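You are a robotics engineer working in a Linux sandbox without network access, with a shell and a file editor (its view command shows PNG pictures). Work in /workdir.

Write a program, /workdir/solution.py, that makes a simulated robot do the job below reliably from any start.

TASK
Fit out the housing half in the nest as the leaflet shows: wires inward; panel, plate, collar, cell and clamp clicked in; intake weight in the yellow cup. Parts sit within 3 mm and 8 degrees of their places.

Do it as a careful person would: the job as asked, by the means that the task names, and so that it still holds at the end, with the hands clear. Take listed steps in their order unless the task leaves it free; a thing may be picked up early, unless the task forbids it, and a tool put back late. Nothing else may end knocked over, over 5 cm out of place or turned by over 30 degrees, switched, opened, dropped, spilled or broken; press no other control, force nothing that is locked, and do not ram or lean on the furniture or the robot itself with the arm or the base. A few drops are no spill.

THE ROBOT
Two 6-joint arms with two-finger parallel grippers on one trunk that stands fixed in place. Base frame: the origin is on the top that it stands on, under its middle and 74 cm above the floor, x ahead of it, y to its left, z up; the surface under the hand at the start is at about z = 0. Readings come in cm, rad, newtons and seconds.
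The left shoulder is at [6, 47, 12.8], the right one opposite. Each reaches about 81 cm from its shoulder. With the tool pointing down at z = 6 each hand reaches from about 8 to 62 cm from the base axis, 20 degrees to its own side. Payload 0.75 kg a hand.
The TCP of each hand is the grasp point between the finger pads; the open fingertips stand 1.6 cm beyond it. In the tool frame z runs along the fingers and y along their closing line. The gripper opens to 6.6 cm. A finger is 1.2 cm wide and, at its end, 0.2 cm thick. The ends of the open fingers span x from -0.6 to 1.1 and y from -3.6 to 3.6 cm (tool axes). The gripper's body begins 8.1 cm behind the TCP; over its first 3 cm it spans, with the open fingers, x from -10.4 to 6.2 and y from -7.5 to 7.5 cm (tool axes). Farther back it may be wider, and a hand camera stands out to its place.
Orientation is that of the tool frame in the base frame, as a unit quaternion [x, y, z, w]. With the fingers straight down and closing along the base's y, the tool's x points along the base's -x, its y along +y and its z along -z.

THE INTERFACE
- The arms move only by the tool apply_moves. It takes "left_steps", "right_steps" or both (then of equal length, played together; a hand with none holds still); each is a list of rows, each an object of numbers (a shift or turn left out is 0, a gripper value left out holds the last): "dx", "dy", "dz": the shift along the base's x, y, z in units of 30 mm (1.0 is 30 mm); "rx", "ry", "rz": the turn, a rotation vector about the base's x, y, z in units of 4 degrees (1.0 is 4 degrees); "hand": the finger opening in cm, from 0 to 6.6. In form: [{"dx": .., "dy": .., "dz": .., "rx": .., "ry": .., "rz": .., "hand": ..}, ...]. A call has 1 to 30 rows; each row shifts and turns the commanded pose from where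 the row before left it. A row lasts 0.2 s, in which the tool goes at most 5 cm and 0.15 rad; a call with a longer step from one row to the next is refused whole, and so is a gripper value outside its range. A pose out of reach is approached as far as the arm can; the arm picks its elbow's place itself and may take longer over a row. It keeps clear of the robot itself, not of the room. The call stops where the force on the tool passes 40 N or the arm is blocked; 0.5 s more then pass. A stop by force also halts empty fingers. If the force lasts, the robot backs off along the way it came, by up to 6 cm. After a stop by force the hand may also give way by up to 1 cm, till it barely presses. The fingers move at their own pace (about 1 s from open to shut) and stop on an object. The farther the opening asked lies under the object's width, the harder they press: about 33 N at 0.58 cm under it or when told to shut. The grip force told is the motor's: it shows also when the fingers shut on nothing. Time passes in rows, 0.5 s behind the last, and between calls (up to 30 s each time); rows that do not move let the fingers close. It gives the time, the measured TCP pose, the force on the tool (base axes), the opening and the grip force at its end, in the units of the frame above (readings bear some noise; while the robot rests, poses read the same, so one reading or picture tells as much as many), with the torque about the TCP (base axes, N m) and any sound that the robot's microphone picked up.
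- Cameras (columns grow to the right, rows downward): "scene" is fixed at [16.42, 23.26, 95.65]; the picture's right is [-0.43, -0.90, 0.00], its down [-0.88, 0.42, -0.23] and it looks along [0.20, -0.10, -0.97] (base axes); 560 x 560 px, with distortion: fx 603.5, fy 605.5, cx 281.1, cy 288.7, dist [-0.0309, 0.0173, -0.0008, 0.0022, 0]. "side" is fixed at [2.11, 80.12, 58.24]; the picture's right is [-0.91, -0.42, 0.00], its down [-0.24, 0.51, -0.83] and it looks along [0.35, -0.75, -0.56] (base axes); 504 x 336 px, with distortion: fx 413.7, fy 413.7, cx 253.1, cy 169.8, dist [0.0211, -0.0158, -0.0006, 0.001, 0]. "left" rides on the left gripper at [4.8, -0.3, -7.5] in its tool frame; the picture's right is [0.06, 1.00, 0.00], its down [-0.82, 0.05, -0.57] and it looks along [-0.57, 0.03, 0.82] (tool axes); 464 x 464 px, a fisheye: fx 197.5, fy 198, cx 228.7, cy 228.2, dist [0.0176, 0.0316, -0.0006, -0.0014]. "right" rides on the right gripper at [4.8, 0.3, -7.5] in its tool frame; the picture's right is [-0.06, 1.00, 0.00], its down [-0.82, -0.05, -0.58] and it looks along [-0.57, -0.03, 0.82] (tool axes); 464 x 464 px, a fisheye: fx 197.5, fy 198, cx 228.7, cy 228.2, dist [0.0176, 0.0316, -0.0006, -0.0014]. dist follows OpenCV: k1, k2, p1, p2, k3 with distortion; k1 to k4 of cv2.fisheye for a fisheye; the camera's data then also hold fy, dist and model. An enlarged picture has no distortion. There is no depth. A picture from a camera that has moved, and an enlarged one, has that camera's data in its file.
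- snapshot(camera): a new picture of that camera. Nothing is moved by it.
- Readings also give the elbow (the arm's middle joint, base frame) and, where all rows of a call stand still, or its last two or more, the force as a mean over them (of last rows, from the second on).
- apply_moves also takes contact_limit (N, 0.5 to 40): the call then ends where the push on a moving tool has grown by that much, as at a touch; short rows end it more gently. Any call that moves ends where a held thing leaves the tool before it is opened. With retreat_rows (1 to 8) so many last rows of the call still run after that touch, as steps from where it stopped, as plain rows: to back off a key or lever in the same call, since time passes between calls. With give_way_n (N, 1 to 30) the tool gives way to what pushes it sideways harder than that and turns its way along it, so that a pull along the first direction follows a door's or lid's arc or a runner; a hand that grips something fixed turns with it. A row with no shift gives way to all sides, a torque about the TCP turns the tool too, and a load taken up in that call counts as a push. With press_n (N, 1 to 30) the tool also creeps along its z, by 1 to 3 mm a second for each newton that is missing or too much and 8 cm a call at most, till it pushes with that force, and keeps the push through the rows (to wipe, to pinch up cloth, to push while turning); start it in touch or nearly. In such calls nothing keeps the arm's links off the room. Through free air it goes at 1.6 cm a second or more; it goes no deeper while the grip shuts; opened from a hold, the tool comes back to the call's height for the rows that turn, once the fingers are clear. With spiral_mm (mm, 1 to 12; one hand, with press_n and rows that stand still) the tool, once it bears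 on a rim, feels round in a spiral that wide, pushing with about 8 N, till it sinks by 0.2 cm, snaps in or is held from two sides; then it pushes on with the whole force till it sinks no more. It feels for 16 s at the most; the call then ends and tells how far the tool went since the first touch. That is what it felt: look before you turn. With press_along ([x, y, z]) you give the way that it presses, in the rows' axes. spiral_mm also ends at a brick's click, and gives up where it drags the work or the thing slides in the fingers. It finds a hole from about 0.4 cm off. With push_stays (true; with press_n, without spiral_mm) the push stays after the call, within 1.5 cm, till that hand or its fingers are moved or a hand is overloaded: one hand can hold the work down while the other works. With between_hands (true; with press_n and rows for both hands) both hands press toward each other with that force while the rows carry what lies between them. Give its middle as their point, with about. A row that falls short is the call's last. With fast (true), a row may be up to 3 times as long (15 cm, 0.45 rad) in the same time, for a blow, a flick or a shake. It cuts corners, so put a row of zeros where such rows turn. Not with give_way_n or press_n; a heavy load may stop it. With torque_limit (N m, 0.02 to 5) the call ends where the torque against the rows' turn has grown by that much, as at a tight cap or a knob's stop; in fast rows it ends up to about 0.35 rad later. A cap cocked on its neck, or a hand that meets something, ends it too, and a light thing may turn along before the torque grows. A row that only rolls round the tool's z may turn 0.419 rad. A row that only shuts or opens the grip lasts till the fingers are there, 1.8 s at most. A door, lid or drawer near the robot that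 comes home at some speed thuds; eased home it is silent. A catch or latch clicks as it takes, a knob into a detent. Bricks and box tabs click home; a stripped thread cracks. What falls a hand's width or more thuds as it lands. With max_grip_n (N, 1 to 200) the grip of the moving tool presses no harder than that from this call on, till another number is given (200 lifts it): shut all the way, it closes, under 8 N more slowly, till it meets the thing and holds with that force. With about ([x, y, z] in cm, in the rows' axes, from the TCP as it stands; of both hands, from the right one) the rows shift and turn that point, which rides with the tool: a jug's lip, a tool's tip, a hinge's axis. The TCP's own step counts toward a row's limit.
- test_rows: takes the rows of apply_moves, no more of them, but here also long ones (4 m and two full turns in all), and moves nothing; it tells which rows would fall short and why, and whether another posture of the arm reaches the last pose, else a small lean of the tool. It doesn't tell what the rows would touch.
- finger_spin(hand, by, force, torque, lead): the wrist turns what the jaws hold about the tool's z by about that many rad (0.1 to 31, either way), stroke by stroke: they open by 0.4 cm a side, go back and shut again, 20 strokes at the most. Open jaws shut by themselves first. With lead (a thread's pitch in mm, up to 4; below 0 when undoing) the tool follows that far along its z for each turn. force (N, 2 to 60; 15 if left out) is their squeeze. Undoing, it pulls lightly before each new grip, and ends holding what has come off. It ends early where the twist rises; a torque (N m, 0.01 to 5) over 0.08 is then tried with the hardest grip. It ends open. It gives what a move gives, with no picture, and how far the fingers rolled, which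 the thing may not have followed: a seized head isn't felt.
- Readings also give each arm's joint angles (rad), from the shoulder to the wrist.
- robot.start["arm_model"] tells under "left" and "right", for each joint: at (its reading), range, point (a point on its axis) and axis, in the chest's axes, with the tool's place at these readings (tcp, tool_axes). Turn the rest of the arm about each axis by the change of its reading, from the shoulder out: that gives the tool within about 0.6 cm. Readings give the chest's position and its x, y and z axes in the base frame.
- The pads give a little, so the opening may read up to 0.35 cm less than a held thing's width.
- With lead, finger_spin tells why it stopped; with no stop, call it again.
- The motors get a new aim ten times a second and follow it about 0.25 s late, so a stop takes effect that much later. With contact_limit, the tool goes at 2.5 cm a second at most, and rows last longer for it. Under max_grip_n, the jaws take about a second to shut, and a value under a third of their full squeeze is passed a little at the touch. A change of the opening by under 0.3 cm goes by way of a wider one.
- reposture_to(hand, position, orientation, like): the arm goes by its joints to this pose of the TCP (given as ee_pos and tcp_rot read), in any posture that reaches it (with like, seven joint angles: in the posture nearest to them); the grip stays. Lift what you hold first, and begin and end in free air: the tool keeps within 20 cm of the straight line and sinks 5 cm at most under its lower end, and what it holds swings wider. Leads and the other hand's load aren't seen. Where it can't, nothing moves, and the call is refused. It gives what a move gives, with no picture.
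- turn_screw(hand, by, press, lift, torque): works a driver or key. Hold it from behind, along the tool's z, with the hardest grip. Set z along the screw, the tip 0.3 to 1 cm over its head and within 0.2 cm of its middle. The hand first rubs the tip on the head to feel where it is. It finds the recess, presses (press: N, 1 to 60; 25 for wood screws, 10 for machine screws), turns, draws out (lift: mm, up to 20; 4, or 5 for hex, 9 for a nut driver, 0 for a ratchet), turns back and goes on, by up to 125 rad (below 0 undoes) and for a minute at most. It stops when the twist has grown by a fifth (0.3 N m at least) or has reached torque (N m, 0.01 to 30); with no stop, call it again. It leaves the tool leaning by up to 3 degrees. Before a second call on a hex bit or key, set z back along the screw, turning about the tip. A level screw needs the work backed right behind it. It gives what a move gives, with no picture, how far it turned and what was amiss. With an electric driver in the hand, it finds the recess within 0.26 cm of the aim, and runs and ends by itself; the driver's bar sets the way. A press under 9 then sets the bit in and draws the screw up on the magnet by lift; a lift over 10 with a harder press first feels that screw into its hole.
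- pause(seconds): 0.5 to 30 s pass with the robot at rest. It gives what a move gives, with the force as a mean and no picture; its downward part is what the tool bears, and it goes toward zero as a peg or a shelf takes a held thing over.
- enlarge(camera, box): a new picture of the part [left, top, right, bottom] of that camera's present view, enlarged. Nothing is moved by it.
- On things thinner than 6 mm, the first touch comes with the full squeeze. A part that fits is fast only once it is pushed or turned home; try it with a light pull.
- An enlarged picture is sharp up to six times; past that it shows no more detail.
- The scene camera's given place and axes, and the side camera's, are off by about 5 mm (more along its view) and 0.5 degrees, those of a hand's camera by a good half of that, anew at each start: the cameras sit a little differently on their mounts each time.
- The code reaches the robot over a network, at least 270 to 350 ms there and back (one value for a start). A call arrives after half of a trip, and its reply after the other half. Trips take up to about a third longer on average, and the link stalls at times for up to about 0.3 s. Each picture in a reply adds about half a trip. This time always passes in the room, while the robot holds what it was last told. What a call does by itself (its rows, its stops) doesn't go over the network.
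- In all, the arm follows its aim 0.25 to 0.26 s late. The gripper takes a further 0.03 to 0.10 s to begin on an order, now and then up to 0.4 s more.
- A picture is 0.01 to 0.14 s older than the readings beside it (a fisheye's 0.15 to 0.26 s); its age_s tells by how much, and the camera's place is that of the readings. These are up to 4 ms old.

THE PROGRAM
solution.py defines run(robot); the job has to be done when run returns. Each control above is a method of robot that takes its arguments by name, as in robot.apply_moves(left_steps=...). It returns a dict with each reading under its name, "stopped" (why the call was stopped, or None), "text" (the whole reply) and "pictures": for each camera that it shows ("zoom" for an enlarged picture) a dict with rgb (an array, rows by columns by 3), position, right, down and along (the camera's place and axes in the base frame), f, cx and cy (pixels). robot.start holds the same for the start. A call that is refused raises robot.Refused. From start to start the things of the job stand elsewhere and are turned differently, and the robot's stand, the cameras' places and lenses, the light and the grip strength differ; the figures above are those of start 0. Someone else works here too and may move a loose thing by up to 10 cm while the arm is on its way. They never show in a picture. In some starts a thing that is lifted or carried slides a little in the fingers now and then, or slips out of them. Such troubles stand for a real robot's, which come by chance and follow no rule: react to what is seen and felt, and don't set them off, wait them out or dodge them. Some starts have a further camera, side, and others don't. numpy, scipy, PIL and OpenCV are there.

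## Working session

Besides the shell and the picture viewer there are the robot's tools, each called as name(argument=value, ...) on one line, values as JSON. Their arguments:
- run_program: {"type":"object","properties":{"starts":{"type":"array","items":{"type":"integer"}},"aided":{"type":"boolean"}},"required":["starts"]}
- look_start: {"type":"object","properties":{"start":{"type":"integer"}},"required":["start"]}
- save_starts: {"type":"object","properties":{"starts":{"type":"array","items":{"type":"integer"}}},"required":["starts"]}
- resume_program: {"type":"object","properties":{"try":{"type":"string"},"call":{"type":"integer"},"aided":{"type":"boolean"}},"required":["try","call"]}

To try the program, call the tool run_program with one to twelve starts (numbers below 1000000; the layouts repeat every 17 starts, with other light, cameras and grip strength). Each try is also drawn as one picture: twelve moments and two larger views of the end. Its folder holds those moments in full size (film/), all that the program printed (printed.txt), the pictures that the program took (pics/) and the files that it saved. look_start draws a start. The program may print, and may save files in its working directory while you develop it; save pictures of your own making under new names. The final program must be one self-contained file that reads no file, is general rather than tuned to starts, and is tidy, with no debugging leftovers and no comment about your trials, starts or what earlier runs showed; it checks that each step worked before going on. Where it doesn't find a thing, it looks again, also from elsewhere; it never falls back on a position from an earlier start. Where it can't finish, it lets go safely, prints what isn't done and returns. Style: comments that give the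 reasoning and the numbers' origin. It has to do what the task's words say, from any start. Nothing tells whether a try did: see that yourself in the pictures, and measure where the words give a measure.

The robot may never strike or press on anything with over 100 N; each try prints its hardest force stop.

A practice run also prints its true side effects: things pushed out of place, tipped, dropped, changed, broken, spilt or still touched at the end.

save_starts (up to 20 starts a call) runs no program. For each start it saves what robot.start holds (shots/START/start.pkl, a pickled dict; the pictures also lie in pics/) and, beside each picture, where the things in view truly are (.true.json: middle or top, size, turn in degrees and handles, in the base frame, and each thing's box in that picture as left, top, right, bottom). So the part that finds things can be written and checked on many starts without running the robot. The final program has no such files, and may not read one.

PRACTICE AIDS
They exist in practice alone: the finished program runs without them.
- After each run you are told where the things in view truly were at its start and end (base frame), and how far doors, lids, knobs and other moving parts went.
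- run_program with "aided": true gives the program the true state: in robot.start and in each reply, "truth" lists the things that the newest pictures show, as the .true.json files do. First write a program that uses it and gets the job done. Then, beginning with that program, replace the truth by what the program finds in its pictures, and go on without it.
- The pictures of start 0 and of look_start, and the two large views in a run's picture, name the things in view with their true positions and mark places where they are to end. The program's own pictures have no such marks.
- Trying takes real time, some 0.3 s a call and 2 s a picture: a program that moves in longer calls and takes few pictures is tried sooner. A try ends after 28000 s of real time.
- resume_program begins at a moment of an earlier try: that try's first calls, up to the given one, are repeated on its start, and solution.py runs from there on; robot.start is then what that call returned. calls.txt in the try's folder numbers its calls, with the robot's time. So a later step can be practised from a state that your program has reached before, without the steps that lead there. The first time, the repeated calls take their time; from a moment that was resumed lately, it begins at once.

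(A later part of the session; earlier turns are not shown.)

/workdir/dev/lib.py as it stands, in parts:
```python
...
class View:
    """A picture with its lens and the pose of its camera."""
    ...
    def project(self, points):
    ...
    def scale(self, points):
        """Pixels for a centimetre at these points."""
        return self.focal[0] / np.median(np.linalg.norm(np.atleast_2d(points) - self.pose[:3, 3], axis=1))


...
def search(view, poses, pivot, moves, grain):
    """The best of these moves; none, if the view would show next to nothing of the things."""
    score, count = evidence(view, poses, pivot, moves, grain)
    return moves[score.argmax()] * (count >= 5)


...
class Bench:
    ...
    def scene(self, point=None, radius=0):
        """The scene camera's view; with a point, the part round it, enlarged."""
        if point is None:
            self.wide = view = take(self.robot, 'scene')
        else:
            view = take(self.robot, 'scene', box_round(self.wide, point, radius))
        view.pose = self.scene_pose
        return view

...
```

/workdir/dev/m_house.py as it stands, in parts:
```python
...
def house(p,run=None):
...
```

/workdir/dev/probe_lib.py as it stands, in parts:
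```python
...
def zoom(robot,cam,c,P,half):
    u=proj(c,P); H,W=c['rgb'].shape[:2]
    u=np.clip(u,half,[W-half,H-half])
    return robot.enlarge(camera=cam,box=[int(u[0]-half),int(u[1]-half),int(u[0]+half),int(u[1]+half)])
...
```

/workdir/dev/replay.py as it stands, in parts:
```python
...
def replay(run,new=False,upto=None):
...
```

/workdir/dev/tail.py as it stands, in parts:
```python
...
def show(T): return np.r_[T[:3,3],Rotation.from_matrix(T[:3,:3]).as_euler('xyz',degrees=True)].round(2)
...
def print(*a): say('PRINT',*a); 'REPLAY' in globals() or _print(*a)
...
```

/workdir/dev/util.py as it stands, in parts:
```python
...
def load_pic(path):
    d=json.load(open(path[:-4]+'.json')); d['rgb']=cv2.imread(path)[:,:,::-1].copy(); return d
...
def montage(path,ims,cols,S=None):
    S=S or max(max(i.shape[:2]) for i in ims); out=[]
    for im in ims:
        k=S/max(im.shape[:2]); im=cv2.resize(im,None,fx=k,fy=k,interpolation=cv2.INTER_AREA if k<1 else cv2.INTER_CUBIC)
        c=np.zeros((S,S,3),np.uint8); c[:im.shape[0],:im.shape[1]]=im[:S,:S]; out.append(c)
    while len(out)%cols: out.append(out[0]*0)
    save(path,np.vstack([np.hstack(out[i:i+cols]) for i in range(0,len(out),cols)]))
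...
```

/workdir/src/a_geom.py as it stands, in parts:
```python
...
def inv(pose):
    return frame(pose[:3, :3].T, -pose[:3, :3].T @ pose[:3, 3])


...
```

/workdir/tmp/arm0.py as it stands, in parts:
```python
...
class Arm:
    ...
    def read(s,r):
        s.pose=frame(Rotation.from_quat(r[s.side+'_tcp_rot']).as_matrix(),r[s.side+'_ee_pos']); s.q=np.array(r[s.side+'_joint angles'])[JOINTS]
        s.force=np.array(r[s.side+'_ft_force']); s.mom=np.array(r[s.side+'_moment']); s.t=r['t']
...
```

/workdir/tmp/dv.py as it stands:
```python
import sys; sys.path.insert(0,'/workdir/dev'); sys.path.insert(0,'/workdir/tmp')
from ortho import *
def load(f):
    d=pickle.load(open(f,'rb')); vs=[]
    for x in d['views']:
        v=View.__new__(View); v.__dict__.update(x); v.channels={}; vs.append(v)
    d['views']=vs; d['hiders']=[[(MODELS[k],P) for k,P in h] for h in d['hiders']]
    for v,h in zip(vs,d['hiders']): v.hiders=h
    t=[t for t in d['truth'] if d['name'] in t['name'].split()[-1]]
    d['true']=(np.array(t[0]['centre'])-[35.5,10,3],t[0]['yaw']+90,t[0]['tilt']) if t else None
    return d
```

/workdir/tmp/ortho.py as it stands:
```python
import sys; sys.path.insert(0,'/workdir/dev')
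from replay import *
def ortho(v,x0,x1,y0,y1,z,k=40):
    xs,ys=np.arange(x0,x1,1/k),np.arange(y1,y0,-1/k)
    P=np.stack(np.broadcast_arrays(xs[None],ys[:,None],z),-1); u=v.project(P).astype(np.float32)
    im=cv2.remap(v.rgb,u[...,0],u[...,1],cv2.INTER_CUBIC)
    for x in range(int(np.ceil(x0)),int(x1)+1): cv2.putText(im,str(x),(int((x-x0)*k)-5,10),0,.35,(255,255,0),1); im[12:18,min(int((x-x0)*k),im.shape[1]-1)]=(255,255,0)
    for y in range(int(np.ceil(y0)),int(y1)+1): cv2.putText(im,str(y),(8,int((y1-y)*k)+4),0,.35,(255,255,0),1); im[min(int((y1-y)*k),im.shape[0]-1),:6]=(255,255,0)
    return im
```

View /workdir/tmp/m.png

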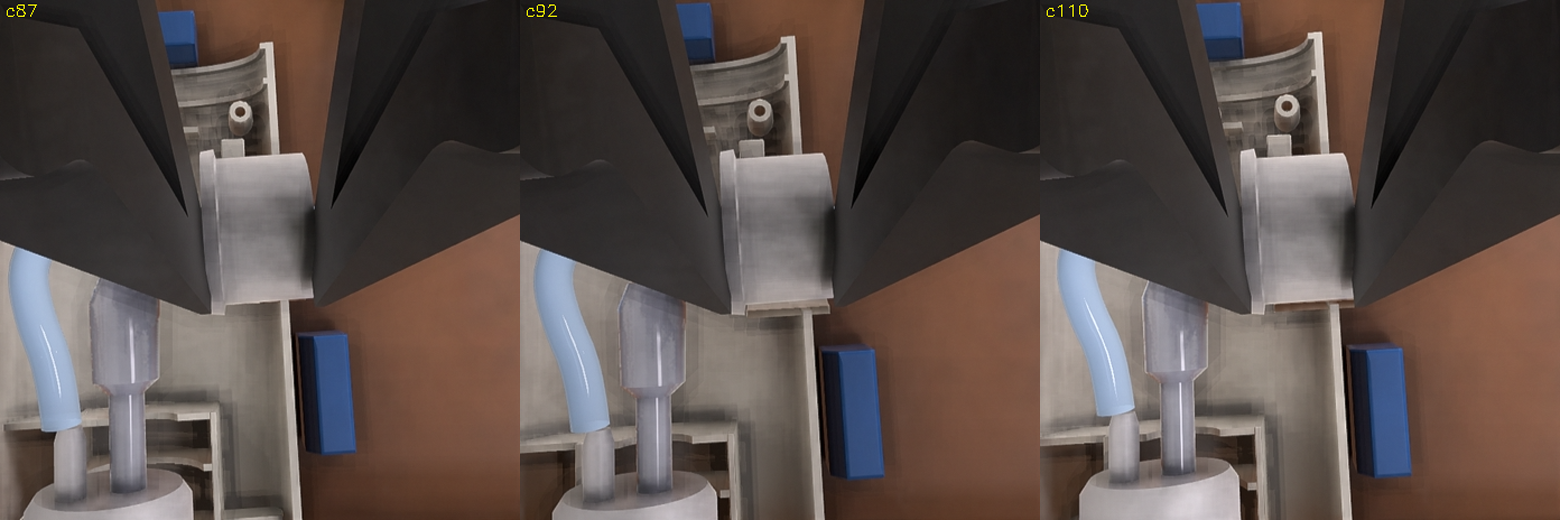

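```bash
cd /workdir/tmp && cat > t1.py <<'E'
from dv import *
g=replay('/workdir/runs/030_start12',upto=40)
ims=[]
for i in (33,37):
    n,name,views,things=g['FITS'][i]; v=views[-1]
    v2=View.__new__(View); v2.__dict__.update(v.__dict__); 
    print(i,n,show(things['housing']))
import pickle
V=pickle.load(open('/workdir/tmp/house.pkl','rb')); print(type(V), len(V) if hasattr(V,'__len__') else '')
E
python3 t1.py; sed -n 1,42p ../dev/m_house.py | cut -c1-200
```

```text
33 85 [ 0.1   0.05 -0.04 -0.26  0.2   0.03]
37 90 [ 0.13  0.02 -0.01 -0.25  0.22 -0.11]
<class 'tuple'> 2
from m_nest import *
H0=dict(r=3.0,t=.08,e0=-9.95,e1=9.85,hb0=8.82,hb1=9.45,hx=-14.77,hf0=.28,hf1=.92,rf=2.6,rb=.4,
 ox1=-4.2,ox0=-13.43,or0=1.8,or1=2.06,ol0=5.57,ol1=5.93,q1=1.25,q2=2.0,q3=1.25,q4=1.25,
 hr=.11,bz_=0.,pbx=1.42,pbz=-.3,pb0=-2.2,pb1=4.45,pez=-.3,
 c0=-12.5,c1=-7.0,cy=6.95,cz_=-.3,cyz=-.4,sy=-5.8,sr_=1.35,sx0_=-3.4,sx1_=-1.85,sz_=0.,
 g0=-9.9,g1=-9.05,g2=8.8,g3=9.7,ga=2.6,gb=1.5,gn=2.5,lipx=3.25,lipz=0.,lip0=-1.2,lip1=7.95)
for i,(x,y) in enumerate([(2.4,8.58),(-2.37,8.55),(2.25,-.35),(2.28,-8.5),(-2.3,-8.5),(-3.75,7.1),(-3.55,1.15),(-13.92,8.13),(-13.65,2.1)]):
    H0[f'o{i}x']=x; H0[f'o{i}y']=y; H0[f'o{i}z']=0.
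def rounded(corners,radii,n=8):
    C=np.array(corners,float); out=[]
    for i,r in enumerate(radii):
        a,b=unit(C[i-1]-C[i]),unit(C[(i+1)%len(C)]-C[i])
        if r==0: out.append(C[i]); continue
        half=np.arccos(a@b)/2; c=C[i]+unit(a+b)*r/np.sin(half)
        s,e=C[i]+a*r/np.tan(half)-c,C[i]+b*r/np.tan(half)-c; w=np.pi-2*half
        out+=[c+(np.sin((1-t)*w)*s+np.sin(t*w)*e)/np.sin(w) for t in np.linspace(0,1,n)]
    return np.array(out)
def rib(P,z,t,closed=False):
    P=np.array(P,float); V=np.column_stack([P,np.full(len(P),z)]); T=np.gradient(V,axis=0) if len(V)>2 else np.tile(V[1]-V[0],(2,1))
    seg=unit(np.diff(V,axis=0)); T=unit(np.vstack([seg[:1],seg[1:]+seg[:-1],seg[-1:]]))
    O=np.cross(T,[0,0,1]); k='loop' if closed else 'line'
    return [dict(V=V+O*t,tint='white',kind=k,far=True),dict(V=(V-O*t)[::-1],tint='white',kind=k,far=True)]
def house(p,run=None):
    r,t=p['r'],p['t']; out=[]
    out+=rib([[r,p['e0']],[r,p['lip0']-.2]],0,t)+rib([[r,p['lip1']+.2],[r,9.6]],0,t)
    out+=[dict(V=np.array([[p['lipx'],p['lip0'],p['lipz']],[p['lipx'],p['lip1'],p['lipz']]]),tint='white',kind='line',far=True)]
    out+=rib([[-r,p['e0']],[-r,-7.3]],0,t)+rib([[-r,-4.3],[-r,.1]],0,t)
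    out+=rib(rounded([[-r-.2,p['hb0']],[p['hx'],p['hb1']],[p['hx'],p['hf1']+.15],[-r-.2,p['hf0']]],[0,p['rb'],p['rf'],0]),0,t)
    out+=rib(rounded([[p['ox1'],p['or0']],[p['ox1'],p['ol0']],[p['ox0'],p['ol1']],[p['ox0'],p['or1']]],[p['q1'],p['q4'],p['q3'],p['q2']]),0,t,True)
    for s in (-1,1): out+=rib([[s*p['pbx'],p['pb0']],[s*p['pbx'],p['pb1']]],p['pbz'],.06)
    for k in ('pb0','pb1'):
        for s in (-1,1): out+=rib([[s*.8,p[k]],[s*1.3,p[k]]],p['pez'],.06)
    out+=rib([[p['c0'],6.1],[p['c0'],9.1]],p['cz_'],.05)+rib([[p['c1'],5.9],[p['c1'],8.8]],p['cz_'],.05)+rib([[p['c0']+.1,p['cy']],[p['c1']-.1,p['cy']]],p['cyz'],.05)
    for s in (-1,1): out+=rib([[p['sx0_'],p['sy']+s*p['sr_']],[p['sx1_'],p['sy']+s*p['sr_']]],p['sz_'],.05)
    for k,up in (('g0',1),('g1',1),('g2',1),('g3',1)):
        V=oval(0,0,p['ga'],p['gb'],p['gn'],p[k])[27:46]
        out+=[dict(V=V+[0,.06,0],tint='white',kind='line',far=True,up=[0,0,-1]),dict(V=V-[0,.06,0],tint='white',kind='line',far=True)]
    for i in range(9): out.append(dict(V=ring([p[f'o{i}x'],p[f'o{i}y'],p[f'o{i}z']],p['hr'],2,12),tint='dark',kind='solid',hides=False,step=.07))
    if run is not None:
        T=frame(Rot.from_euler('xyz',[p[run+k] for k in ('a','b','c')]).as_matrix(),[p[run+k] for k in 'xyz'])
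        for o in out: o['V']=put(T,o['V']); o['up']=T[:3,:3]@o.get('up',[0,0,1])
    return out
```

```bash
cd /workdir/tmp && cat > t1.py <<'E'
from dv import *
V=pickle.load(open('/workdir/tmp/house.pkl','rb')); print([type(x) for x in V]); 
fs=sorted(glob.glob('/workdir/runs/00[3-9]*/pics/*zoom.png')+glob.glob('/workdir/runs/01[0-2]*/pics/*zoom.png'))
out=[]
for f in fs:
    j=json.load(open(f[:-4]+'.json')); 
    if j['position'][2]>50: continue
    v=View(load_pic(f)); P=np.array([35.5-2,10-5.8,3]); u=v.project(P)
    if (u>60).all() and (u<np.array(v.rgb.shape[1::-1])-60).all(): out.append((v.scale(P),f))
out.sort(reverse=True); print(out[:8])
E
python3 t1.py
```

```text
[<class 'dict'>, <class 'list'>]
[(np.float64(30.093002098076273), '/workdir/runs/008_start7/pics/008_zoom.png'), (np.float64(30.09126683343248), '/workdir/runs/008_start7/pics/011_zoom.png'), (np.float64(30.063039877621247), '/workdir/runs/008_start7/pics/015_zoom.png'), (np.float64(30.061281431098234), '/workdir/runs/008_start7/pics/018_zoom.png'), (np.float64(30.012684905025214), '/workdir/runs/008_start5/pics/018_zoom.png'), (np.float64(29.99712539343169), '/workdir/runs/008_start5/pics/015_zoom.png'), (np.float64(29.966914572503725), '/workdir/runs/008_start5/pics/011_zoom.png'), (np.float64(29.789533568512567), '/workdir/runs/008_start5/pics/008_zoom.png')]
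```

```bash
cd /workdir/tmp && cat > t1.py <<'E'
from dv import *
ims=[]
run='/workdir/runs/029_start16'
k,n,d,arms,wide=pickle.load(open(run+'/state_193.pkl','rb'))
v=View(load_pic(run+'/pics/236_zoom.png')); v.pose=d['scene_pose']; ims.append(ortho(v,-5,1,-9,-3,0,85))
g=replay('/workdir/runs/030_start12',upto=40)
n,name,views,things=g['FITS'][33]; v=views[-1]; v.pose=inv(things['housing'])@v.pose; ims.append(ortho(v,-5,1,-9,-3,0,85))
n,name,views,things=g['FITS'][31]; v=views[0]; v.pose=inv(things['housing'])@v.pose; ims.append(ortho(v,-5,1,-9,-3,0,85))
montage('/workdir/tmp/m.png',ims,3,510)
E
python3 t1.py
```

```text
(no output)
```

View /workdir/tmp/m.png

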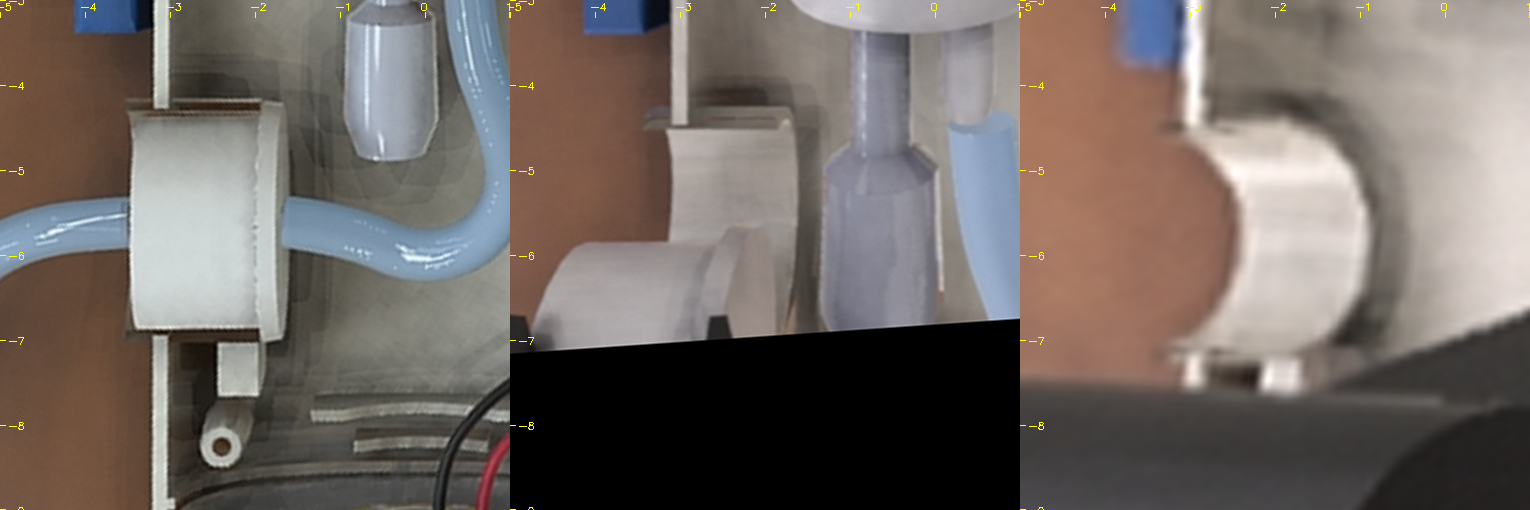

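```bash
cd /workdir && cat > tmp/ps.py <<'E'
"""press statistics: part relative to its place in the housing before/after each press (truth), tool offset"""
import pickle,glob,re,sys,numpy as np
K=dict(housing='bare housing half',panel='leaded switch panel',plate='leaded lamp plate',cell='leaded battery cell',collar='piped bottle collar',clamp='pump clamp')
PL=dict(cell=(-9.9,8.2,-.5),collar=(-2.5,-5.8,0),clamp=(0,1.3,.4),panel=(0,9.4,0),plate=(0,-9.5,0))
rows={k:[] for k in PL}
for d in sorted(sum((glob.glob('/workdir/runs/'+a+'*') for a in sys.argv[1:]),[])):
    try: C=pickle.load(open(d+'/calls.pkl','rb'))
    except: continue
    off=int(open(d+'/first').read()) if glob.glob(d+'/first') else 0
    def rel(i):
        T={t['name']:t for t in C[i-off][2].get('truth') or []}
        if K['housing'] not in T: return {}
        h=T[K['housing']]; a=np.radians(h['yaw']+90); R=np.array([[np.cos(a),-np.sin(a),0],[np.sin(a),np.cos(a),0],[0,0,1]])
        return {k:R.T@(np.array(T[K[k]]['centre'])-h['centre'])+[-6,0,-1]-PL[k] for k in PL if K[k] in T}
    step=None
    for l in open(d+'/log.txt'):
        m=re.search(r'STEP.* seat_(\w+)',l)
        if m: step=m[1]
        m=re.match(r'\s*(\d+) press (\d+) (\w+) off \[(.*?)\]',l)
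        if m and step in PL:
            i=int(m[1]); b,a=rel(i-1).get(step),rel(i).get(step)
            f=lambda v:'?' if v is None else ' '.join(f'{x:+.1f}' for x in v)
            rows[step].append(f"{d[14:17]}/{d.split('start')[1]:2} {m[2]:>2} {m[3][0]} pre {f(b)} post {f(a)} tool {' '.join(f'{float(x):+.2f}' for x in m[4].split())}".replace('+0.0 ','0 ').replace('-0.0 ','0 '))
for k,r in rows.items():
    print(k,len(r))
    if k in (sys.stdin.read() if False else __import__('os').environ.get('P','collar')): print('\n'.join(r))
    T=np.array([[float(x) for x in s.split('tool')[1].split()] for s in r if s.split()[1]=='9']); print('  tool mean',T.mean(0).round(2),'sd',T.std(0).round(2),'first press ok',np.mean([s.split()[2]=='T' for s in r if s.split()[1]=='9']).round(2))
E
P=collar python3 tmp/ps.py 024 025 026 027 028 029 030
```

```text
cell 24
  tool mean [ 0.06  0.12 -0.01] sd [0.06 0.06 0.08] first press ok 0.86
collar 26
024/3   9 T pre +0.1 -0.2 +0.8 post 0 -0.1 -0.1 tool -0.09 -0.03 +0.09
025/4   9 T pre +0.2 0 +0.9 post 0 0 -0.1 tool -0.14 -0.07 -0.01
025/5   9 T pre +0.2 0 +1.1 post +0.1 +0.1 -0.1 tool -0.08 -0.06 -0.04
025/6   9 T pre 0 +0.1 +0.8 post 0 0 0 tool +0.06 -0.12 +0.02
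025/7   9 T pre +0.2 -0.1 +1.1 post 0 -0.1 -0.1 tool -0.24 -0.06 -0.05
025/8   9 T pre 0 +0.1 +0.7 post +0.1 +0.1 0 tool -0.03 -0.05 +0.32
025/9   9 F pre 0 0 +0.8 post 0 0 +0.1 tool -0.01 -0.04 +0.07
025/9  14 T pre 0 0 +0.1 post 0 +0.1 0 tool +0.01 +0.03 -0.02
029/0   9 T pre +0.2 -0.1 +0.9 post 0 0 -0.1 tool -0.15 +0.06 +0.02
029/16  9 T pre +0.2 +0.2 +0.8 post 0 -0.1 -0.1 tool -0.15 -0.00 +0.15
029/5   9 T pre +0.2 +0.3 +1.2 post 0 0 -0.1 tool -0.08 -0.14 +0.03
029/6   9 F pre 0 0 +0.9 post -0.3 0 +0.2 tool -0.17 +0.03 +0.19
029/6  14 F pre -0.3 0 +0.2 post -0.3 0 +0.2 tool -0.17 +0.00 +0.19
029/6   9 T pre -0.1 +0.1 +0.7 post 0 0 0 tool +0.08 +0.02 +0.22
029/7   9 T pre +0.3 -0.1 +1.0 post 0 -0.1 0 tool -0.26 -0.09 -0.01
029/9   9 T pre +0.1 +0.1 +0.8 post 0 0 0 tool -0.07 -0.20 +0.10
030/10  9 T pre +0.1 +0.1 +0.9 post +0.1 0 -0.1 tool -0.11 -0.02 +0.00
030/11  9 T pre +0.3 +0.1 +0.5 post 0 0 0 tool -0.13 -0.06 +0.32
030/12  9 F pre -0.1 +0.1 +1.1 post -0.3 -0.1 +0.2 tool -0.16 +0.05 +0.17
030/12 14 F pre -0.3 -0.1 +0.2 post -0.2 0 +0.2 tool -0.11 +0.01 +0.13
030/12  9 F pre 0 0 +1.0 post -0.4 0 +0.2 tool -0.41 -0.00 +0.12
030/12 14 F pre -0.4 0 +0.2 post -0.3 -0.1 +0.2 tool -0.22 +0.12 +0.17
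030/2   9 T pre +0.2 0 +0.7 post +0.1 +0.1 0 tool -0.11 -0.05 +0.19
030/3   9 T pre +0.2 -0.1 +1.0 post 0 0 -0.1 tool -0.16 -0.08 -0.12
030/4   9 T pre +0.2 0 +0.8 post 0 0 -0.1 tool -0.08 -0.08 +0.06
030/8   9 T pre 0 0 +1.1 post 0 0 0 tool -0.11 -0.08 -0.16
  tool mean [-0.12 -0.05  0.08] sd [0.1  0.06 0.12] first press ok 0.82
clamp 19
  tool mean [-0.03 -0.01  0.06] sd [0.05 0.07 0.15] first press ok 0.81
panel 12
  tool mean [-0.01  0.03  0.21] sd [0.11 0.07 0.2 ] first press ok 0.8
plate 6
  tool mean [-0.04  0.05  0.13] sd [0.03 0.1  0.03] first press ok 1.0
```

```bash
cd /workdir && python3 - <<'E'
import pickle
C=pickle.load(open('/workdir/runs/030_start12/calls.pkl','rb'))
for i in range(131,147):
    n,kw,r=C[i]
    print(i,n,{k:(len(v),v[0].get('hand')) for k,v in kw.items() if k.endswith('steps')},r.get('left_ee_pos'),r.get('right_ee_pos'),r.get('left_finger_gap'),r.get('right_finger_gap'),(r['stopped'] or '')[:50])
E
```

```text
131 apply_moves {'left_steps': (19, None)} [47.76, 13.64, 5.33] [35.93, 2.93, 5.86] 2.32 1.6 
132 apply_moves {'left_steps': (2, 3.2199999999999998)} [47.94, 13.8, 5.26] [35.47, 3.21, 5.86] 3.43 1.6 
133 apply_moves {'left_steps': (5, None)} [47.66, 13.71, 8.16] [35.47, 3.22, 5.89] 3.32 1.6 
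134 apply_moves {'right_steps': (2, 2.5)} [50.21, 16.43, 9.14] [35.46, 3.28, 5.92] 3.2 2.64 stopped in row 2 (left hand): the held thing left 
135 apply_moves {'left_steps': (3, None)} [49.9, 16.45, 10.66] [35.47, 3.29, 5.93] 3.2 2.64 
136 apply_moves {'right_steps': (5, None)} [49.87, 16.41, 10.79] [35.45, 3.18, 8.76] 3.2 2.64 
137 apply_moves {'left_steps': (5, None)} [51.89, 21.29, 12.24] [35.47, 3.19, 8.86] 3.2 2.65 
138 apply_moves {'left_steps': (25, None)} [20.24, 66.95, 30.23] [35.59, 3.28, 9.68] 3.2 2.59 
139 apply_moves {'right_steps': (3, None)} [20.22, 66.98, 30.26] [35.54, 1.89, 11.52] 3.2 2.62 
140 apply_moves {'right_steps': (14, None)} [20.23, 67.01, 30.31] [23.75, -31.0, 30.62] 3.2 2.6 
141 snapshot {} None None None None 
142 enlarge {} None None None None 
143 apply_moves {'left_steps': (1, None)} [20.24, 67.04, 30.33] [23.7, -31.07, 30.57] 3.2 2.6 
144 enlarge {} None None None None 
145 apply_moves {'left_steps': (28, 6.6)} [56.46, 15.31, 10.22] [23.66, -31.12, 30.55] 6.53 2.6 stopped in row 28 (left hand): the force on the to
146 apply_moves {'left_steps': (4, None)} [56.84, 16.25, 15.27] [23.67, -31.14, 30.51] 6.29 2.61 
```

```bash
cd /workdir && ./R 030_start2 c212 c215 && cp tmp/m.png tmp/a.png && ./R 030_start8 c189 c192 && cp tmp/m.png tmp/b.png && ./R 030_start10 c192 c195 && cp tmp/m.png tmp/c.png; grep -h enlarge runs/030_start2/calls.txt | tail -7 | tr '\n' ';'; python3 - <<'E'
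import cv2,numpy as np
ims=[cv2.imread(f'/workdir/tmp/{k}.png') for k in 'abc']
cv2.imwrite('/workdir/tmp/m.png',np.hstack([np.vstack([i[:,:520],i[:,520:]]) for i in ims]))
E
```

```text
196 581.1 s enlarge;209 612.7 s enlarge;210 633.4 s enlarge;213 641.1 s enlarge;216 646.7 s enlarge;220 683.6 s enlarge;221 684.1 s enlarge;
```

```bash
cd /workdir && wc -l src/*.py dev/tail.py && cat src/a_geom.py src/b_vision.py
```

```text
   66 src/a_geom.py
  321 src/b_vision.py
  193 src/c_models.py
  231 src/d_arm.py
  262 src/e_look.py
  174 src/f_hands.py
  296 src/g_job.py
  133 dev/tail.py
 1676 total
from collections import Counter, namedtuple
from contextlib import suppress

import cv2
import numpy as np
from scipy.linalg import block_diag
from scipy.ndimage import gaussian_filter1d
from scipy.spatial import ConvexHull
from scipy.spatial.transform import Rotation


def unit(v):
    v = np.asarray(v, float)
    return v / (np.linalg.norm(v, axis=-1, keepdims=True) + 1e-12)


def frame(rotation=np.eye(3), place=(0, 0, 0)):
    pose = np.eye(4)
    pose[:3, :3], pose[:3, 3] = rotation, place
    return pose


def shift(x=0, y=0, z=0):
    return frame(place=(x, y, z))


def turn(axis, degrees):
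    return frame(Rotation.from_euler(axis, degrees, degrees=True).as_matrix())


def inv(pose):
    return frame(pose[:3, :3].T, -pose[:3, :3].T @ pose[:3, 3])


def put(pose, points):
    return np.asarray(points, float) @ pose[:3, :3].T + pose[:3, 3]


def twist(v):
    return frame(Rotation.from_rotvec(v[3:]).as_matrix(), v[:3])


def untwist(pose):
    return np.r_[pose[:3, 3], Rotation.from_matrix(pose[:3, :3]).as_rotvec()]


def step_between(a, b):
    """Shift and turn (about a's own origin, in the outer axes) that bring pose a to pose b."""
    return np.r_[b[:3, 3] - a[:3, 3], Rotation.from_matrix(b[:3, :3] @ a[:3, :3].T).as_rotvec()]


def stepped(pose, step):
    return frame(Rotation.from_rotvec(step[3:]).as_matrix() @ pose[:3, :3], pose[:3, 3] + step[:3])


def apart(a, b):
    """Distance (cm) and angle (degrees) between two poses."""
    step = step_between(a, b)
    return np.linalg.norm(step[:3]), np.degrees(np.linalg.norm(step[3:]))


def heading(pose):
    return np.degrees(np.arctan2(pose[1, 0], pose[0, 0]))


DOWN = turn('y', 180)


# ---------------------------------------------------------------- seeing
# A thing is found by laying the edges of its model over the pictures. Each edge names a tint: a measure
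# of colour that is greater on its inner side than on its outer side.
def blackness(rgb):
    """Black is dark and has no hue, while the mat is as dark but green, in the shade too. Red against blue counts
    less, for a warm or cool cast shifts it. Past 85, about where the mat lies, all is equally far from black."""
    red, green, blue = cv2.split(cv2.GaussianBlur(rgb, (0, 0), .7))
    grey = (red + green + blue) / 3
    return -np.minimum(np.hypot(250 * (green - grey), 55 * (red - blue)) / (grey + 15) + grey / 2, 85)


def mix(*weights):
    return lambda rgb: rgb @ np.float32(weights)


TINTS = dict(blue=mix(-1, 0, 1), brown=mix(1, -.5, -.5), yellow=mix(0, 1, -1), purple=mix(0, -1, 1), dark=mix(-.5, -.5, 0),
             white=lambda rgb: rgb.min(2), black=blackness)
Edges = namedtuple('Edges', 'points normals tints names')
# The things named may move together, by a twist in the frame `pivot` that has the covariance `spread`.
Freedom = namedtuple('Freedom', 'names pivot spread')
Match = namedtuple('Match', 'poses shares counts moves spreads')


class View:
    """A picture with its lens and the pose of its camera."""

    def __init__(self, picture):
        self.rgb = picture['rgb']
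        self.focal = np.array([picture['f'], picture.get('fy', picture['f'])])
        self.centre = np.array([picture['cx'], picture['cy']])
        self.dist = picture.get('dist')
        self.fisheye = picture.get('model') == 'fisheye'
        u, _, v = np.linalg.svd(np.column_stack([picture[k] for k in ('right', 'down', 'along')]))
        self.told = self.pose = frame(u @ v, picture['position'])
        self.hiders = []  # (model, pose) of things that only stand in the way
        self.channels = {}

    def channel(self, tint, blur=0):
        key = tint, round(blur, 1)
        if key not in self.channels:
            self.channels[key] = cv2.GaussianBlur(self.channel(tint), (0, 0), blur) if key[1] else TINTS[tint](np.float32(self.rgb))
        return self.channels[key]

    def project(self, points):
        seen, k = put(inv(self.pose), points), self.dist
        if self.fisheye:
            radius = np.hypot(seen[..., 0], seen[..., 1]) + 1e-9
            angle = np.arctan2(radius, seen[..., 2])
            flat = seen[..., :2] * (angle * np.polyval([*k[3::-1], 1], angle ** 2) / radius)[..., None]
        else:
            flat = seen[..., :2] / np.maximum(seen[..., 2:], 1e-2)
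            if k is not None:
                x, y = flat[..., 0], flat[..., 1]
                r2 = x * x + y * y
                gain = np.polyval([k[4], k[1], k[0], 1], r2)
                flat = np.stack([x * gain + 2 * k[2] * x * y + k[3] * (r2 + 2 * x * x),
                                 y * gain + 2 * k[3] * x * y + k[2] * (r2 + 2 * y * y)], -1)
        return flat * self.focal + self.centre

    def shows(self, pixels):
        inside = ((pixels > 4) & (pixels < np.array(self.rgb.shape[1::-1]) - 5)).all(-1)
        # A fisheye's picture is a disc that just fits the frame.
        return inside & (not self.fisheye or np.linalg.norm(pixels - self.centre, axis=-1) < .475 * len(self.rgb))

    def scale(self, points):
        """Pixels for a centimetre at these points."""
        return self.focal[0] / np.median(np.linalg.norm(np.atleast_2d(points) - self.pose[:3, 3], axis=1))


def sample(image, pixels):
    pixels = pixels.astype(np.float32)
    return cv2.remap(image, pixels[..., 0], pixels[..., 1], cv2.INTER_LINEAR, borderMode=cv2.BORDER_REPLICATE)


def along_path(path, eye, spacing, least):
    """Points on a path that look evenly spread from the eye, and its direction at each."""
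    legs = np.diff(path, axis=0)
    run = np.r_[0, np.cumsum(np.linalg.norm(np.cross(legs, unit(path[1:] - eye)), axis=1) + 1e-9)]
    count = max(int(run[-1] / spacing), least)
    at = (np.arange(count) + .5) * run[-1] / count
    leg = np.searchsorted(run, at) - 1
    return path[leg] + legs[leg] * ((at - run[leg]) / np.diff(run)[leg])[:, None], unit(legs[leg])


class Body:
    """A convex piece. With a tint, its outline is an edge where `keep` says so. It hides what is behind it
    (if it is hollow, only the edges of the nest)."""

    def __init__(self, corners, tint=None, keep=None, hollow=False):
        self.corners, self.tint, self.keep, self.hollow = np.asarray(corners, float), tint, keep, hollow
        self.planes = np.unique(ConvexHull(self.corners).equations.round(5), axis=0)
        self.middle = self.corners.mean(0)

    def edge(self, eye, spacing):
        rays = self.corners - eye
        ahead = unit(self.middle - eye)
        across = np.linalg.svd(ahead[None])[2][1:]
        flat = rays @ across.T / np.maximum(rays @ ahead, 1e-2)[:, None]
        rim = cv2.convexHull(np.float32(1000 * flat), returnPoints=False)[:, 0]
        points, tangent = along_path(self.corners[np.r_[rim, rim[0]]], eye, spacing, 8)
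        outward = unit(np.cross(tangent, points - eye))
        outward *= np.sign(((points - self.middle) * outward).sum(1))[:, None]
        return points, tangent, outward, self.keep(points) if self.keep else np.ones(len(points), bool)

    def crossed(self, points, eye, margin, first):
        """Which lines of sight pass through the body, from `first` cm in front of their point on."""
        height = points @ self.planes[:, :3].T + self.planes[:, 3] - margin
        slope = unit(eye - points) @ self.planes[:, :3].T + 1e-9
        meet = -height / slope
        enter = np.where(slope < 0, meet, first).max(1)
        leave = np.where(slope > 0, meet, np.inf).min(1)
        return (enter < leave) & (enter < np.linalg.norm(eye - points, axis=1))


class Line:
    """The edge of a flat top that faces `up`, with the drop on its right. It counts only where it faces away
    from the eye, for on the near side top and flank have the same colour; that of a `patch` counts all round."""

    def __init__(self, corners, tint, up=(0, 0, 1), patch=False):
        self.corners, self.tint, self.up, self.patch = np.asarray(corners, float), tint, up, patch

    def edge(self, eye, spacing):
        points, tangent = along_path(self.corners, eye, spacing, 2)
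        side, sight = unit(np.cross(tangent, self.up)), unit(points - eye)
        outward = unit(np.cross(tangent, sight))
        outward *= np.sign(((side if self.patch else side + self.up) * outward).sum(1))[:, None]
        # A patch lies in a recess, so it shows only from well in front.
        shown = sight @ self.up < -.5 if self.patch else ((side * sight).sum(1) > -.03) & (sight @ self.up < 0)
        return points, tangent, outward, shown


class Ring:
    """The edge of a band round the y axis of a cylinder; the band ends toward +y or -y, as `way` says."""

    def __init__(self, corners, tint, way):
        self.corners, self.tint, self.way = np.vstack([corners, corners[:1]]), tint, way

    def edge(self, eye, spacing):
        points, tangent = along_path(self.corners, eye, spacing, 8)
        facing = (unit(points * [1, 0, 1]) * unit(eye - points)).sum(1)
        return points, tangent, np.tile([0., self.way, 0], (len(points), 1)), facing > .3


def edges_of(view, poses, spacing):
    """The edges that a view should show of the things at these poses, about `spacing` pixels apart."""
    eye, found = view.pose[:3, 3], []
    for name, pose in poses.items():
        local_eye = put(inv(pose), eye)
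        for piece in MODELS[name]:
            if piece.tint:
                distance = np.linalg.norm(piece.corners - local_eye, axis=1).mean()
                points, tangent, outward, keep = piece.edge(local_eye, spacing * distance / view.focal[0])
                found.append((put(pose, points[keep]), tangent[keep] @ pose[:3, :3].T, outward[keep] @ pose[:3, :3].T,
                              *(np.full(keep.sum(), label) for label in (piece.tint, name, id(piece)))))
    found = [np.concatenate(column) for column in zip(*found)]
    # An edge seen nearly end-on has no clear direction in the picture.
    keep = view.shows(view.project(found[0])) & (np.abs((unit(found[0] - eye) * found[1]).sum(1)) < .97)
    points, tangent, outward, tints, names, owner = (column[keep] for column in found)
    pixels, keep = view.project(points), np.ones(len(points), bool)
    normals = unit((view.project(points + .01 * tangent) - pixels)[:, ::-1] * [1, -1])
    normals *= np.sign((normals * (view.project(points + .01 * outward) - pixels)).sum(1))[:, None]
    for name, model, pose in [(n, MODELS[n], p) for n, p in poses.items()] + [('', *hider) for hider in view.hiders]:
        local, local_eye, own = put(inv(pose), points), put(inv(pose), eye), names == name
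        for body in model:
            if isinstance(body, Body):
                # Pieces of one colour melt into one outline, whichever is in front.
                melts = own & (tints == body.tint)
                for which, margin, first in ((melts, -.01, -9), (own & ~melts, -.01, .1), (~own, .08, .3)):
                    which = which & keep & (names == 'nest' if body.hollow else owner != id(body))
                    if which.any():
                        keep[which] = ~body.crossed(local[which], local_eye, margin, first)
    return Edges(points[keep], normals[keep], tints[keep], names[keep])


def nearest_steps(view, edges, reach):
    """For each edge point, the best step in its tint within `reach` pixels across it, and a weight."""
    blur = max(1, reach / 6)
    across = np.arange(-reach - 3 * blur, reach + 3 * blur + .01, .5)
    pixels, normals = view.project(edges.points), edges.normals
    profile = np.zeros((len(pixels), len(across)), np.float32)
    for tint in set(edges.tints):
        own = edges.tints == tint
        line = pixels[own, None] + across[:, None] * normals[own, None]
        for aside in (-1.2, 0, 1.2):
            profile[own] += sample(view.channel(tint), line + aside * normals[own, None, ::-1] * [1, -1]) / 3
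    fall = -2 * gaussian_filter1d(profile, 2 * blur, axis=1, order=1)
    before, here, after = fall[:, :-2], fall[:, 1:-1], fall[:, 2:]
    peaks = (here > before) & (here >= after) & (np.abs(across[1:-1]) <= reach)
    score = np.where(peaks, here * np.exp(-.5 * (across[1:-1] / reach) ** 2), 0)
    best = np.arange(len(pixels)), score.argmax(1)
    curve = np.minimum(before[best] - 2 * here[best] + after[best], -1e-6)
    offset = across[1:-1][best[1]] + .5 * np.clip(.5 * (before[best] - after[best]) / curve, -1, 1)
    # The grain makes falls of up to about 2 grey levels a pixel.
    weight = np.clip((np.where(score[best] > 0, here[best], 0) * blur - 2) / 5, 0, 1)
    return pixels + normals * offset[:, None], weight


def evidence(view, poses, pivot, moves, grain):
    """How well the view shows these things after each of many moves (twists in the frame `pivot`, about
    `grain` cm apart): the sum of the steps across their edges, and the number of edge points."""
    width = max(1, grain * view.scale([pose[:3, 3] for pose in poses.values()]))
    edges = edges_of(view, poses, 1.5 * width)
    turns = Rotation.from_rotvec(moves[:, 3:]).as_matrix()
    score, stride = np.zeros(len(moves)), len(edges.points) // 300 + 1
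    for tint in set(edges.tints[::stride]):
        own = np.flatnonzero(edges.tints[::stride] == tint) * stride
        image = view.channel(tint, .5 * width)
        local = put(inv(pivot), edges.points[own])
        pixels = view.project(put(pivot, local @ turns.transpose(0, 2, 1) + moves[:, None, :3]))
        aside = .8 * width * edges.normals[own]
        # Clipped, so that many fair edges count for more than a few glaring ones.
        score += np.clip(sample(image, pixels - aside) - sample(image, pixels + aside), -25, 25).sum(1)
    return score, len(edges.points[::stride])


def search(view, poses, pivot, moves, grain):
    """The best of these moves; none, if the view would show next to nothing of the things."""
    score, count = evidence(view, poses, pivot, moves, grain)
    return moves[score.argmax()] * (count >= 5)


def hunt(views, name, guesses, shifts, grain):
    """Guesses at a thing's pose, each after the shift (in the first camera's axes) that suits the views best,
    in the order of their merit. Dividing by the root of the count is fair to long and short outlines."""
    axes, ranked = views[0].pose[:3, :3], []
    for guess in guesses:
        scores, counts = zip(*(evidence(view, {name: guess}, frame(axes), shifts, grain) for view in views))
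        score = np.sum(scores, axis=0) / np.sqrt(sum(counts) + 1)
        ranked.append((score.max(), shift(*axes @ shifts[score.argmax(), :3]) @ guess))
    return [pose for _, pose in sorted(ranked, key=lambda entry: -entry[0])]


def lattice(spans, steps):
    """All twists within +-spans, at these steps."""
    axes = [np.arange(-round(span / step), round(span / step) + 1) * step for span, step in zip(spans, steps)]
    return np.stack(np.meshgrid(*axes), -1).reshape(-1, 6)


def fit(views, poses, freedoms, reaches, moves=None):
    """Move the things, as their freedoms allow, till their edges lie on those of the views. `reaches` are the
    ever shorter distances (cm) at which edges are sought. A thing's share is that of its edges that agree."""
    def placed(moves):
        now = dict(poses)
        for (names, pivot, _), move in zip(freedoms, moves):
            now.update({name: pivot @ twist(move) @ inv(pivot) @ now[name] for name in names})
        return now

    moves = np.zeros((len(freedoms), 6)) if moves is None else np.array(moves)
    stiffness = block_diag(*(np.linalg.inv(freedom.spread) for freedom in freedoms))
    for reach in reaches:
        then, marks = placed(moves), []
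        for view in views:
            edges = edges_of(view, then, 4)
            if len(edges.points):
                scale = view.scale(edges.points)
                pixels = np.clip(reach * scale, 2, 30)
                marks.append((view, edges, scale, pixels, *nearest_steps(view, edges, pixels)))
        for _ in range(3):
            now, information, pull = placed(moves), stiffness.copy(), stiffness @ moves.ravel()
            agreeing, expected = Counter(), Counter()
            for view, edges, scale, pixels, hits, weight in marks:
                points = edges.points.copy()
                for name in poses:
                    points[edges.names == name] = put(now[name] @ inv(then[name]), points[edges.names == name])
                miss, *nudged = (((view.project(points + d) - hits) * edges.normals).sum(1) for d in 1e-3 * np.eye(4, 3, -1))
                rise = (np.transpose(nudged) - miss[:, None]) / 1e-3
                slope = np.hstack([part @ pivot[:3, :3] * np.isin(edges.names, list(names))[:, None]
                                   for names, pivot, _ in freedoms for part in (rise, np.cross(points - pivot[:3, 3], rise))])
                # Edges are good to half a pixel, models to 0.2 mm; neighbours on an edge err together.
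                noise = max(np.hypot(.5, .02 * scale), pixels / 3)
                trust = .3 * weight / (1 + (miss / noise) ** 2) ** 2 / noise ** 2
                information += slope.T * trust @ slope
                pull += slope.T @ (trust * miss)
                agreeing.update(edges.names[(weight > .2) & (np.abs(miss) < np.hypot(1, .05 * scale))])
                expected.update(edges.names)
            moves = moves - np.linalg.solve(information, pull).reshape(-1, 6)
    spread = np.linalg.inv(information)
    return Match(placed(moves), {name: agreeing[name] / max(expected[name], 1) for name in poses}, agreeing, moves,
                 [spread[i:i + 6, i:i + 6] for i in range(0, len(spread), 6)])


def fit_best(views, name, guesses, spread, reaches):
    """One thing's pose and share, from the guess that ends best: most edges that agree, and few that do not.
    The spread is about the thing's own origin, in the outer axes."""
    matches = [fit(views, {name: pose}, [Freedom([name], shift(*pose[:3, 3]), spread)], reaches) for pose in guesses]
    best = max(matches, key=lambda match: match.counts[name] * match.shares[name] ** 2)
    return best.poses[name], best.shares[name]


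def spread_of(cm, degrees):
    return np.diag(np.r_[np.broadcast_to(cm, 3), np.radians(np.broadcast_to(degrees, 3))] ** 2)


def spots(view, tint, shape, height, area, cell, turns, most):
    """The likeliest level poses, best first, of a flat shape that stands out in a tint at this height.
    `shape` lists polygons, each with 1 (solid) or 0 (a hole); `area` is (x0, x1, y0, y1)."""
    xs, ys = np.arange(area[0], area[1], cell), np.arange(area[2], area[3], cell)
    plan = np.stack(np.broadcast_arrays(xs[None], ys[:, None], height), -1)
    pixels = view.project(plan)
    image = sample(view.channel(tint, .4 * cell * view.scale(plan[len(ys) // 2, len(xs) // 2])), pixels)
    half = int(max(np.linalg.norm(polygon, axis=1).max() for polygon, _ in shape) / cell) + 5
    best, best_turn = np.full(image.shape, -np.inf), np.zeros(image.shape)
    for degrees in turns:
        mask = np.zeros((2 * half + 1,) * 2, np.uint8)
        for polygon, solid in shape:
            cv2.fillPoly(mask, [np.int32(16 * (np.array(polygon) @ turn('z', degrees)[:2, :2].T / cell + half))], solid, shift=4)
        band = cv2.dilate(mask, np.ones((7, 7), np.uint8)) - mask
        inner, outer = (cv2.filter2D(image, -1, np.float32(part / part.sum())) for part in (mask, band))
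        # Contrast over the unevenness within and around: a stray bright thing then scores low.
        uneven = sum(cv2.filter2D(image ** 2, -1, np.float32(part / part.sum())) for part in (mask, band)) - inner ** 2 - outer ** 2
        score = (inner - outer) / np.sqrt(np.maximum(uneven, 0) + 25)
        best_turn[score > best], best = degrees, np.maximum(score, best)
    best[~view.shows(pixels)] = -np.inf
    found = []
    for _ in range(most):
        row, column = np.unravel_index(best.argmax(), best.shape)
        found.append(shift(xs[column], ys[row], height) @ turn('z', best_turn[row, column]))
        best[np.hypot(xs - xs[column], (ys - ys[row])[:, None]) < .5 * half * cell] = -np.inf
    return found
```

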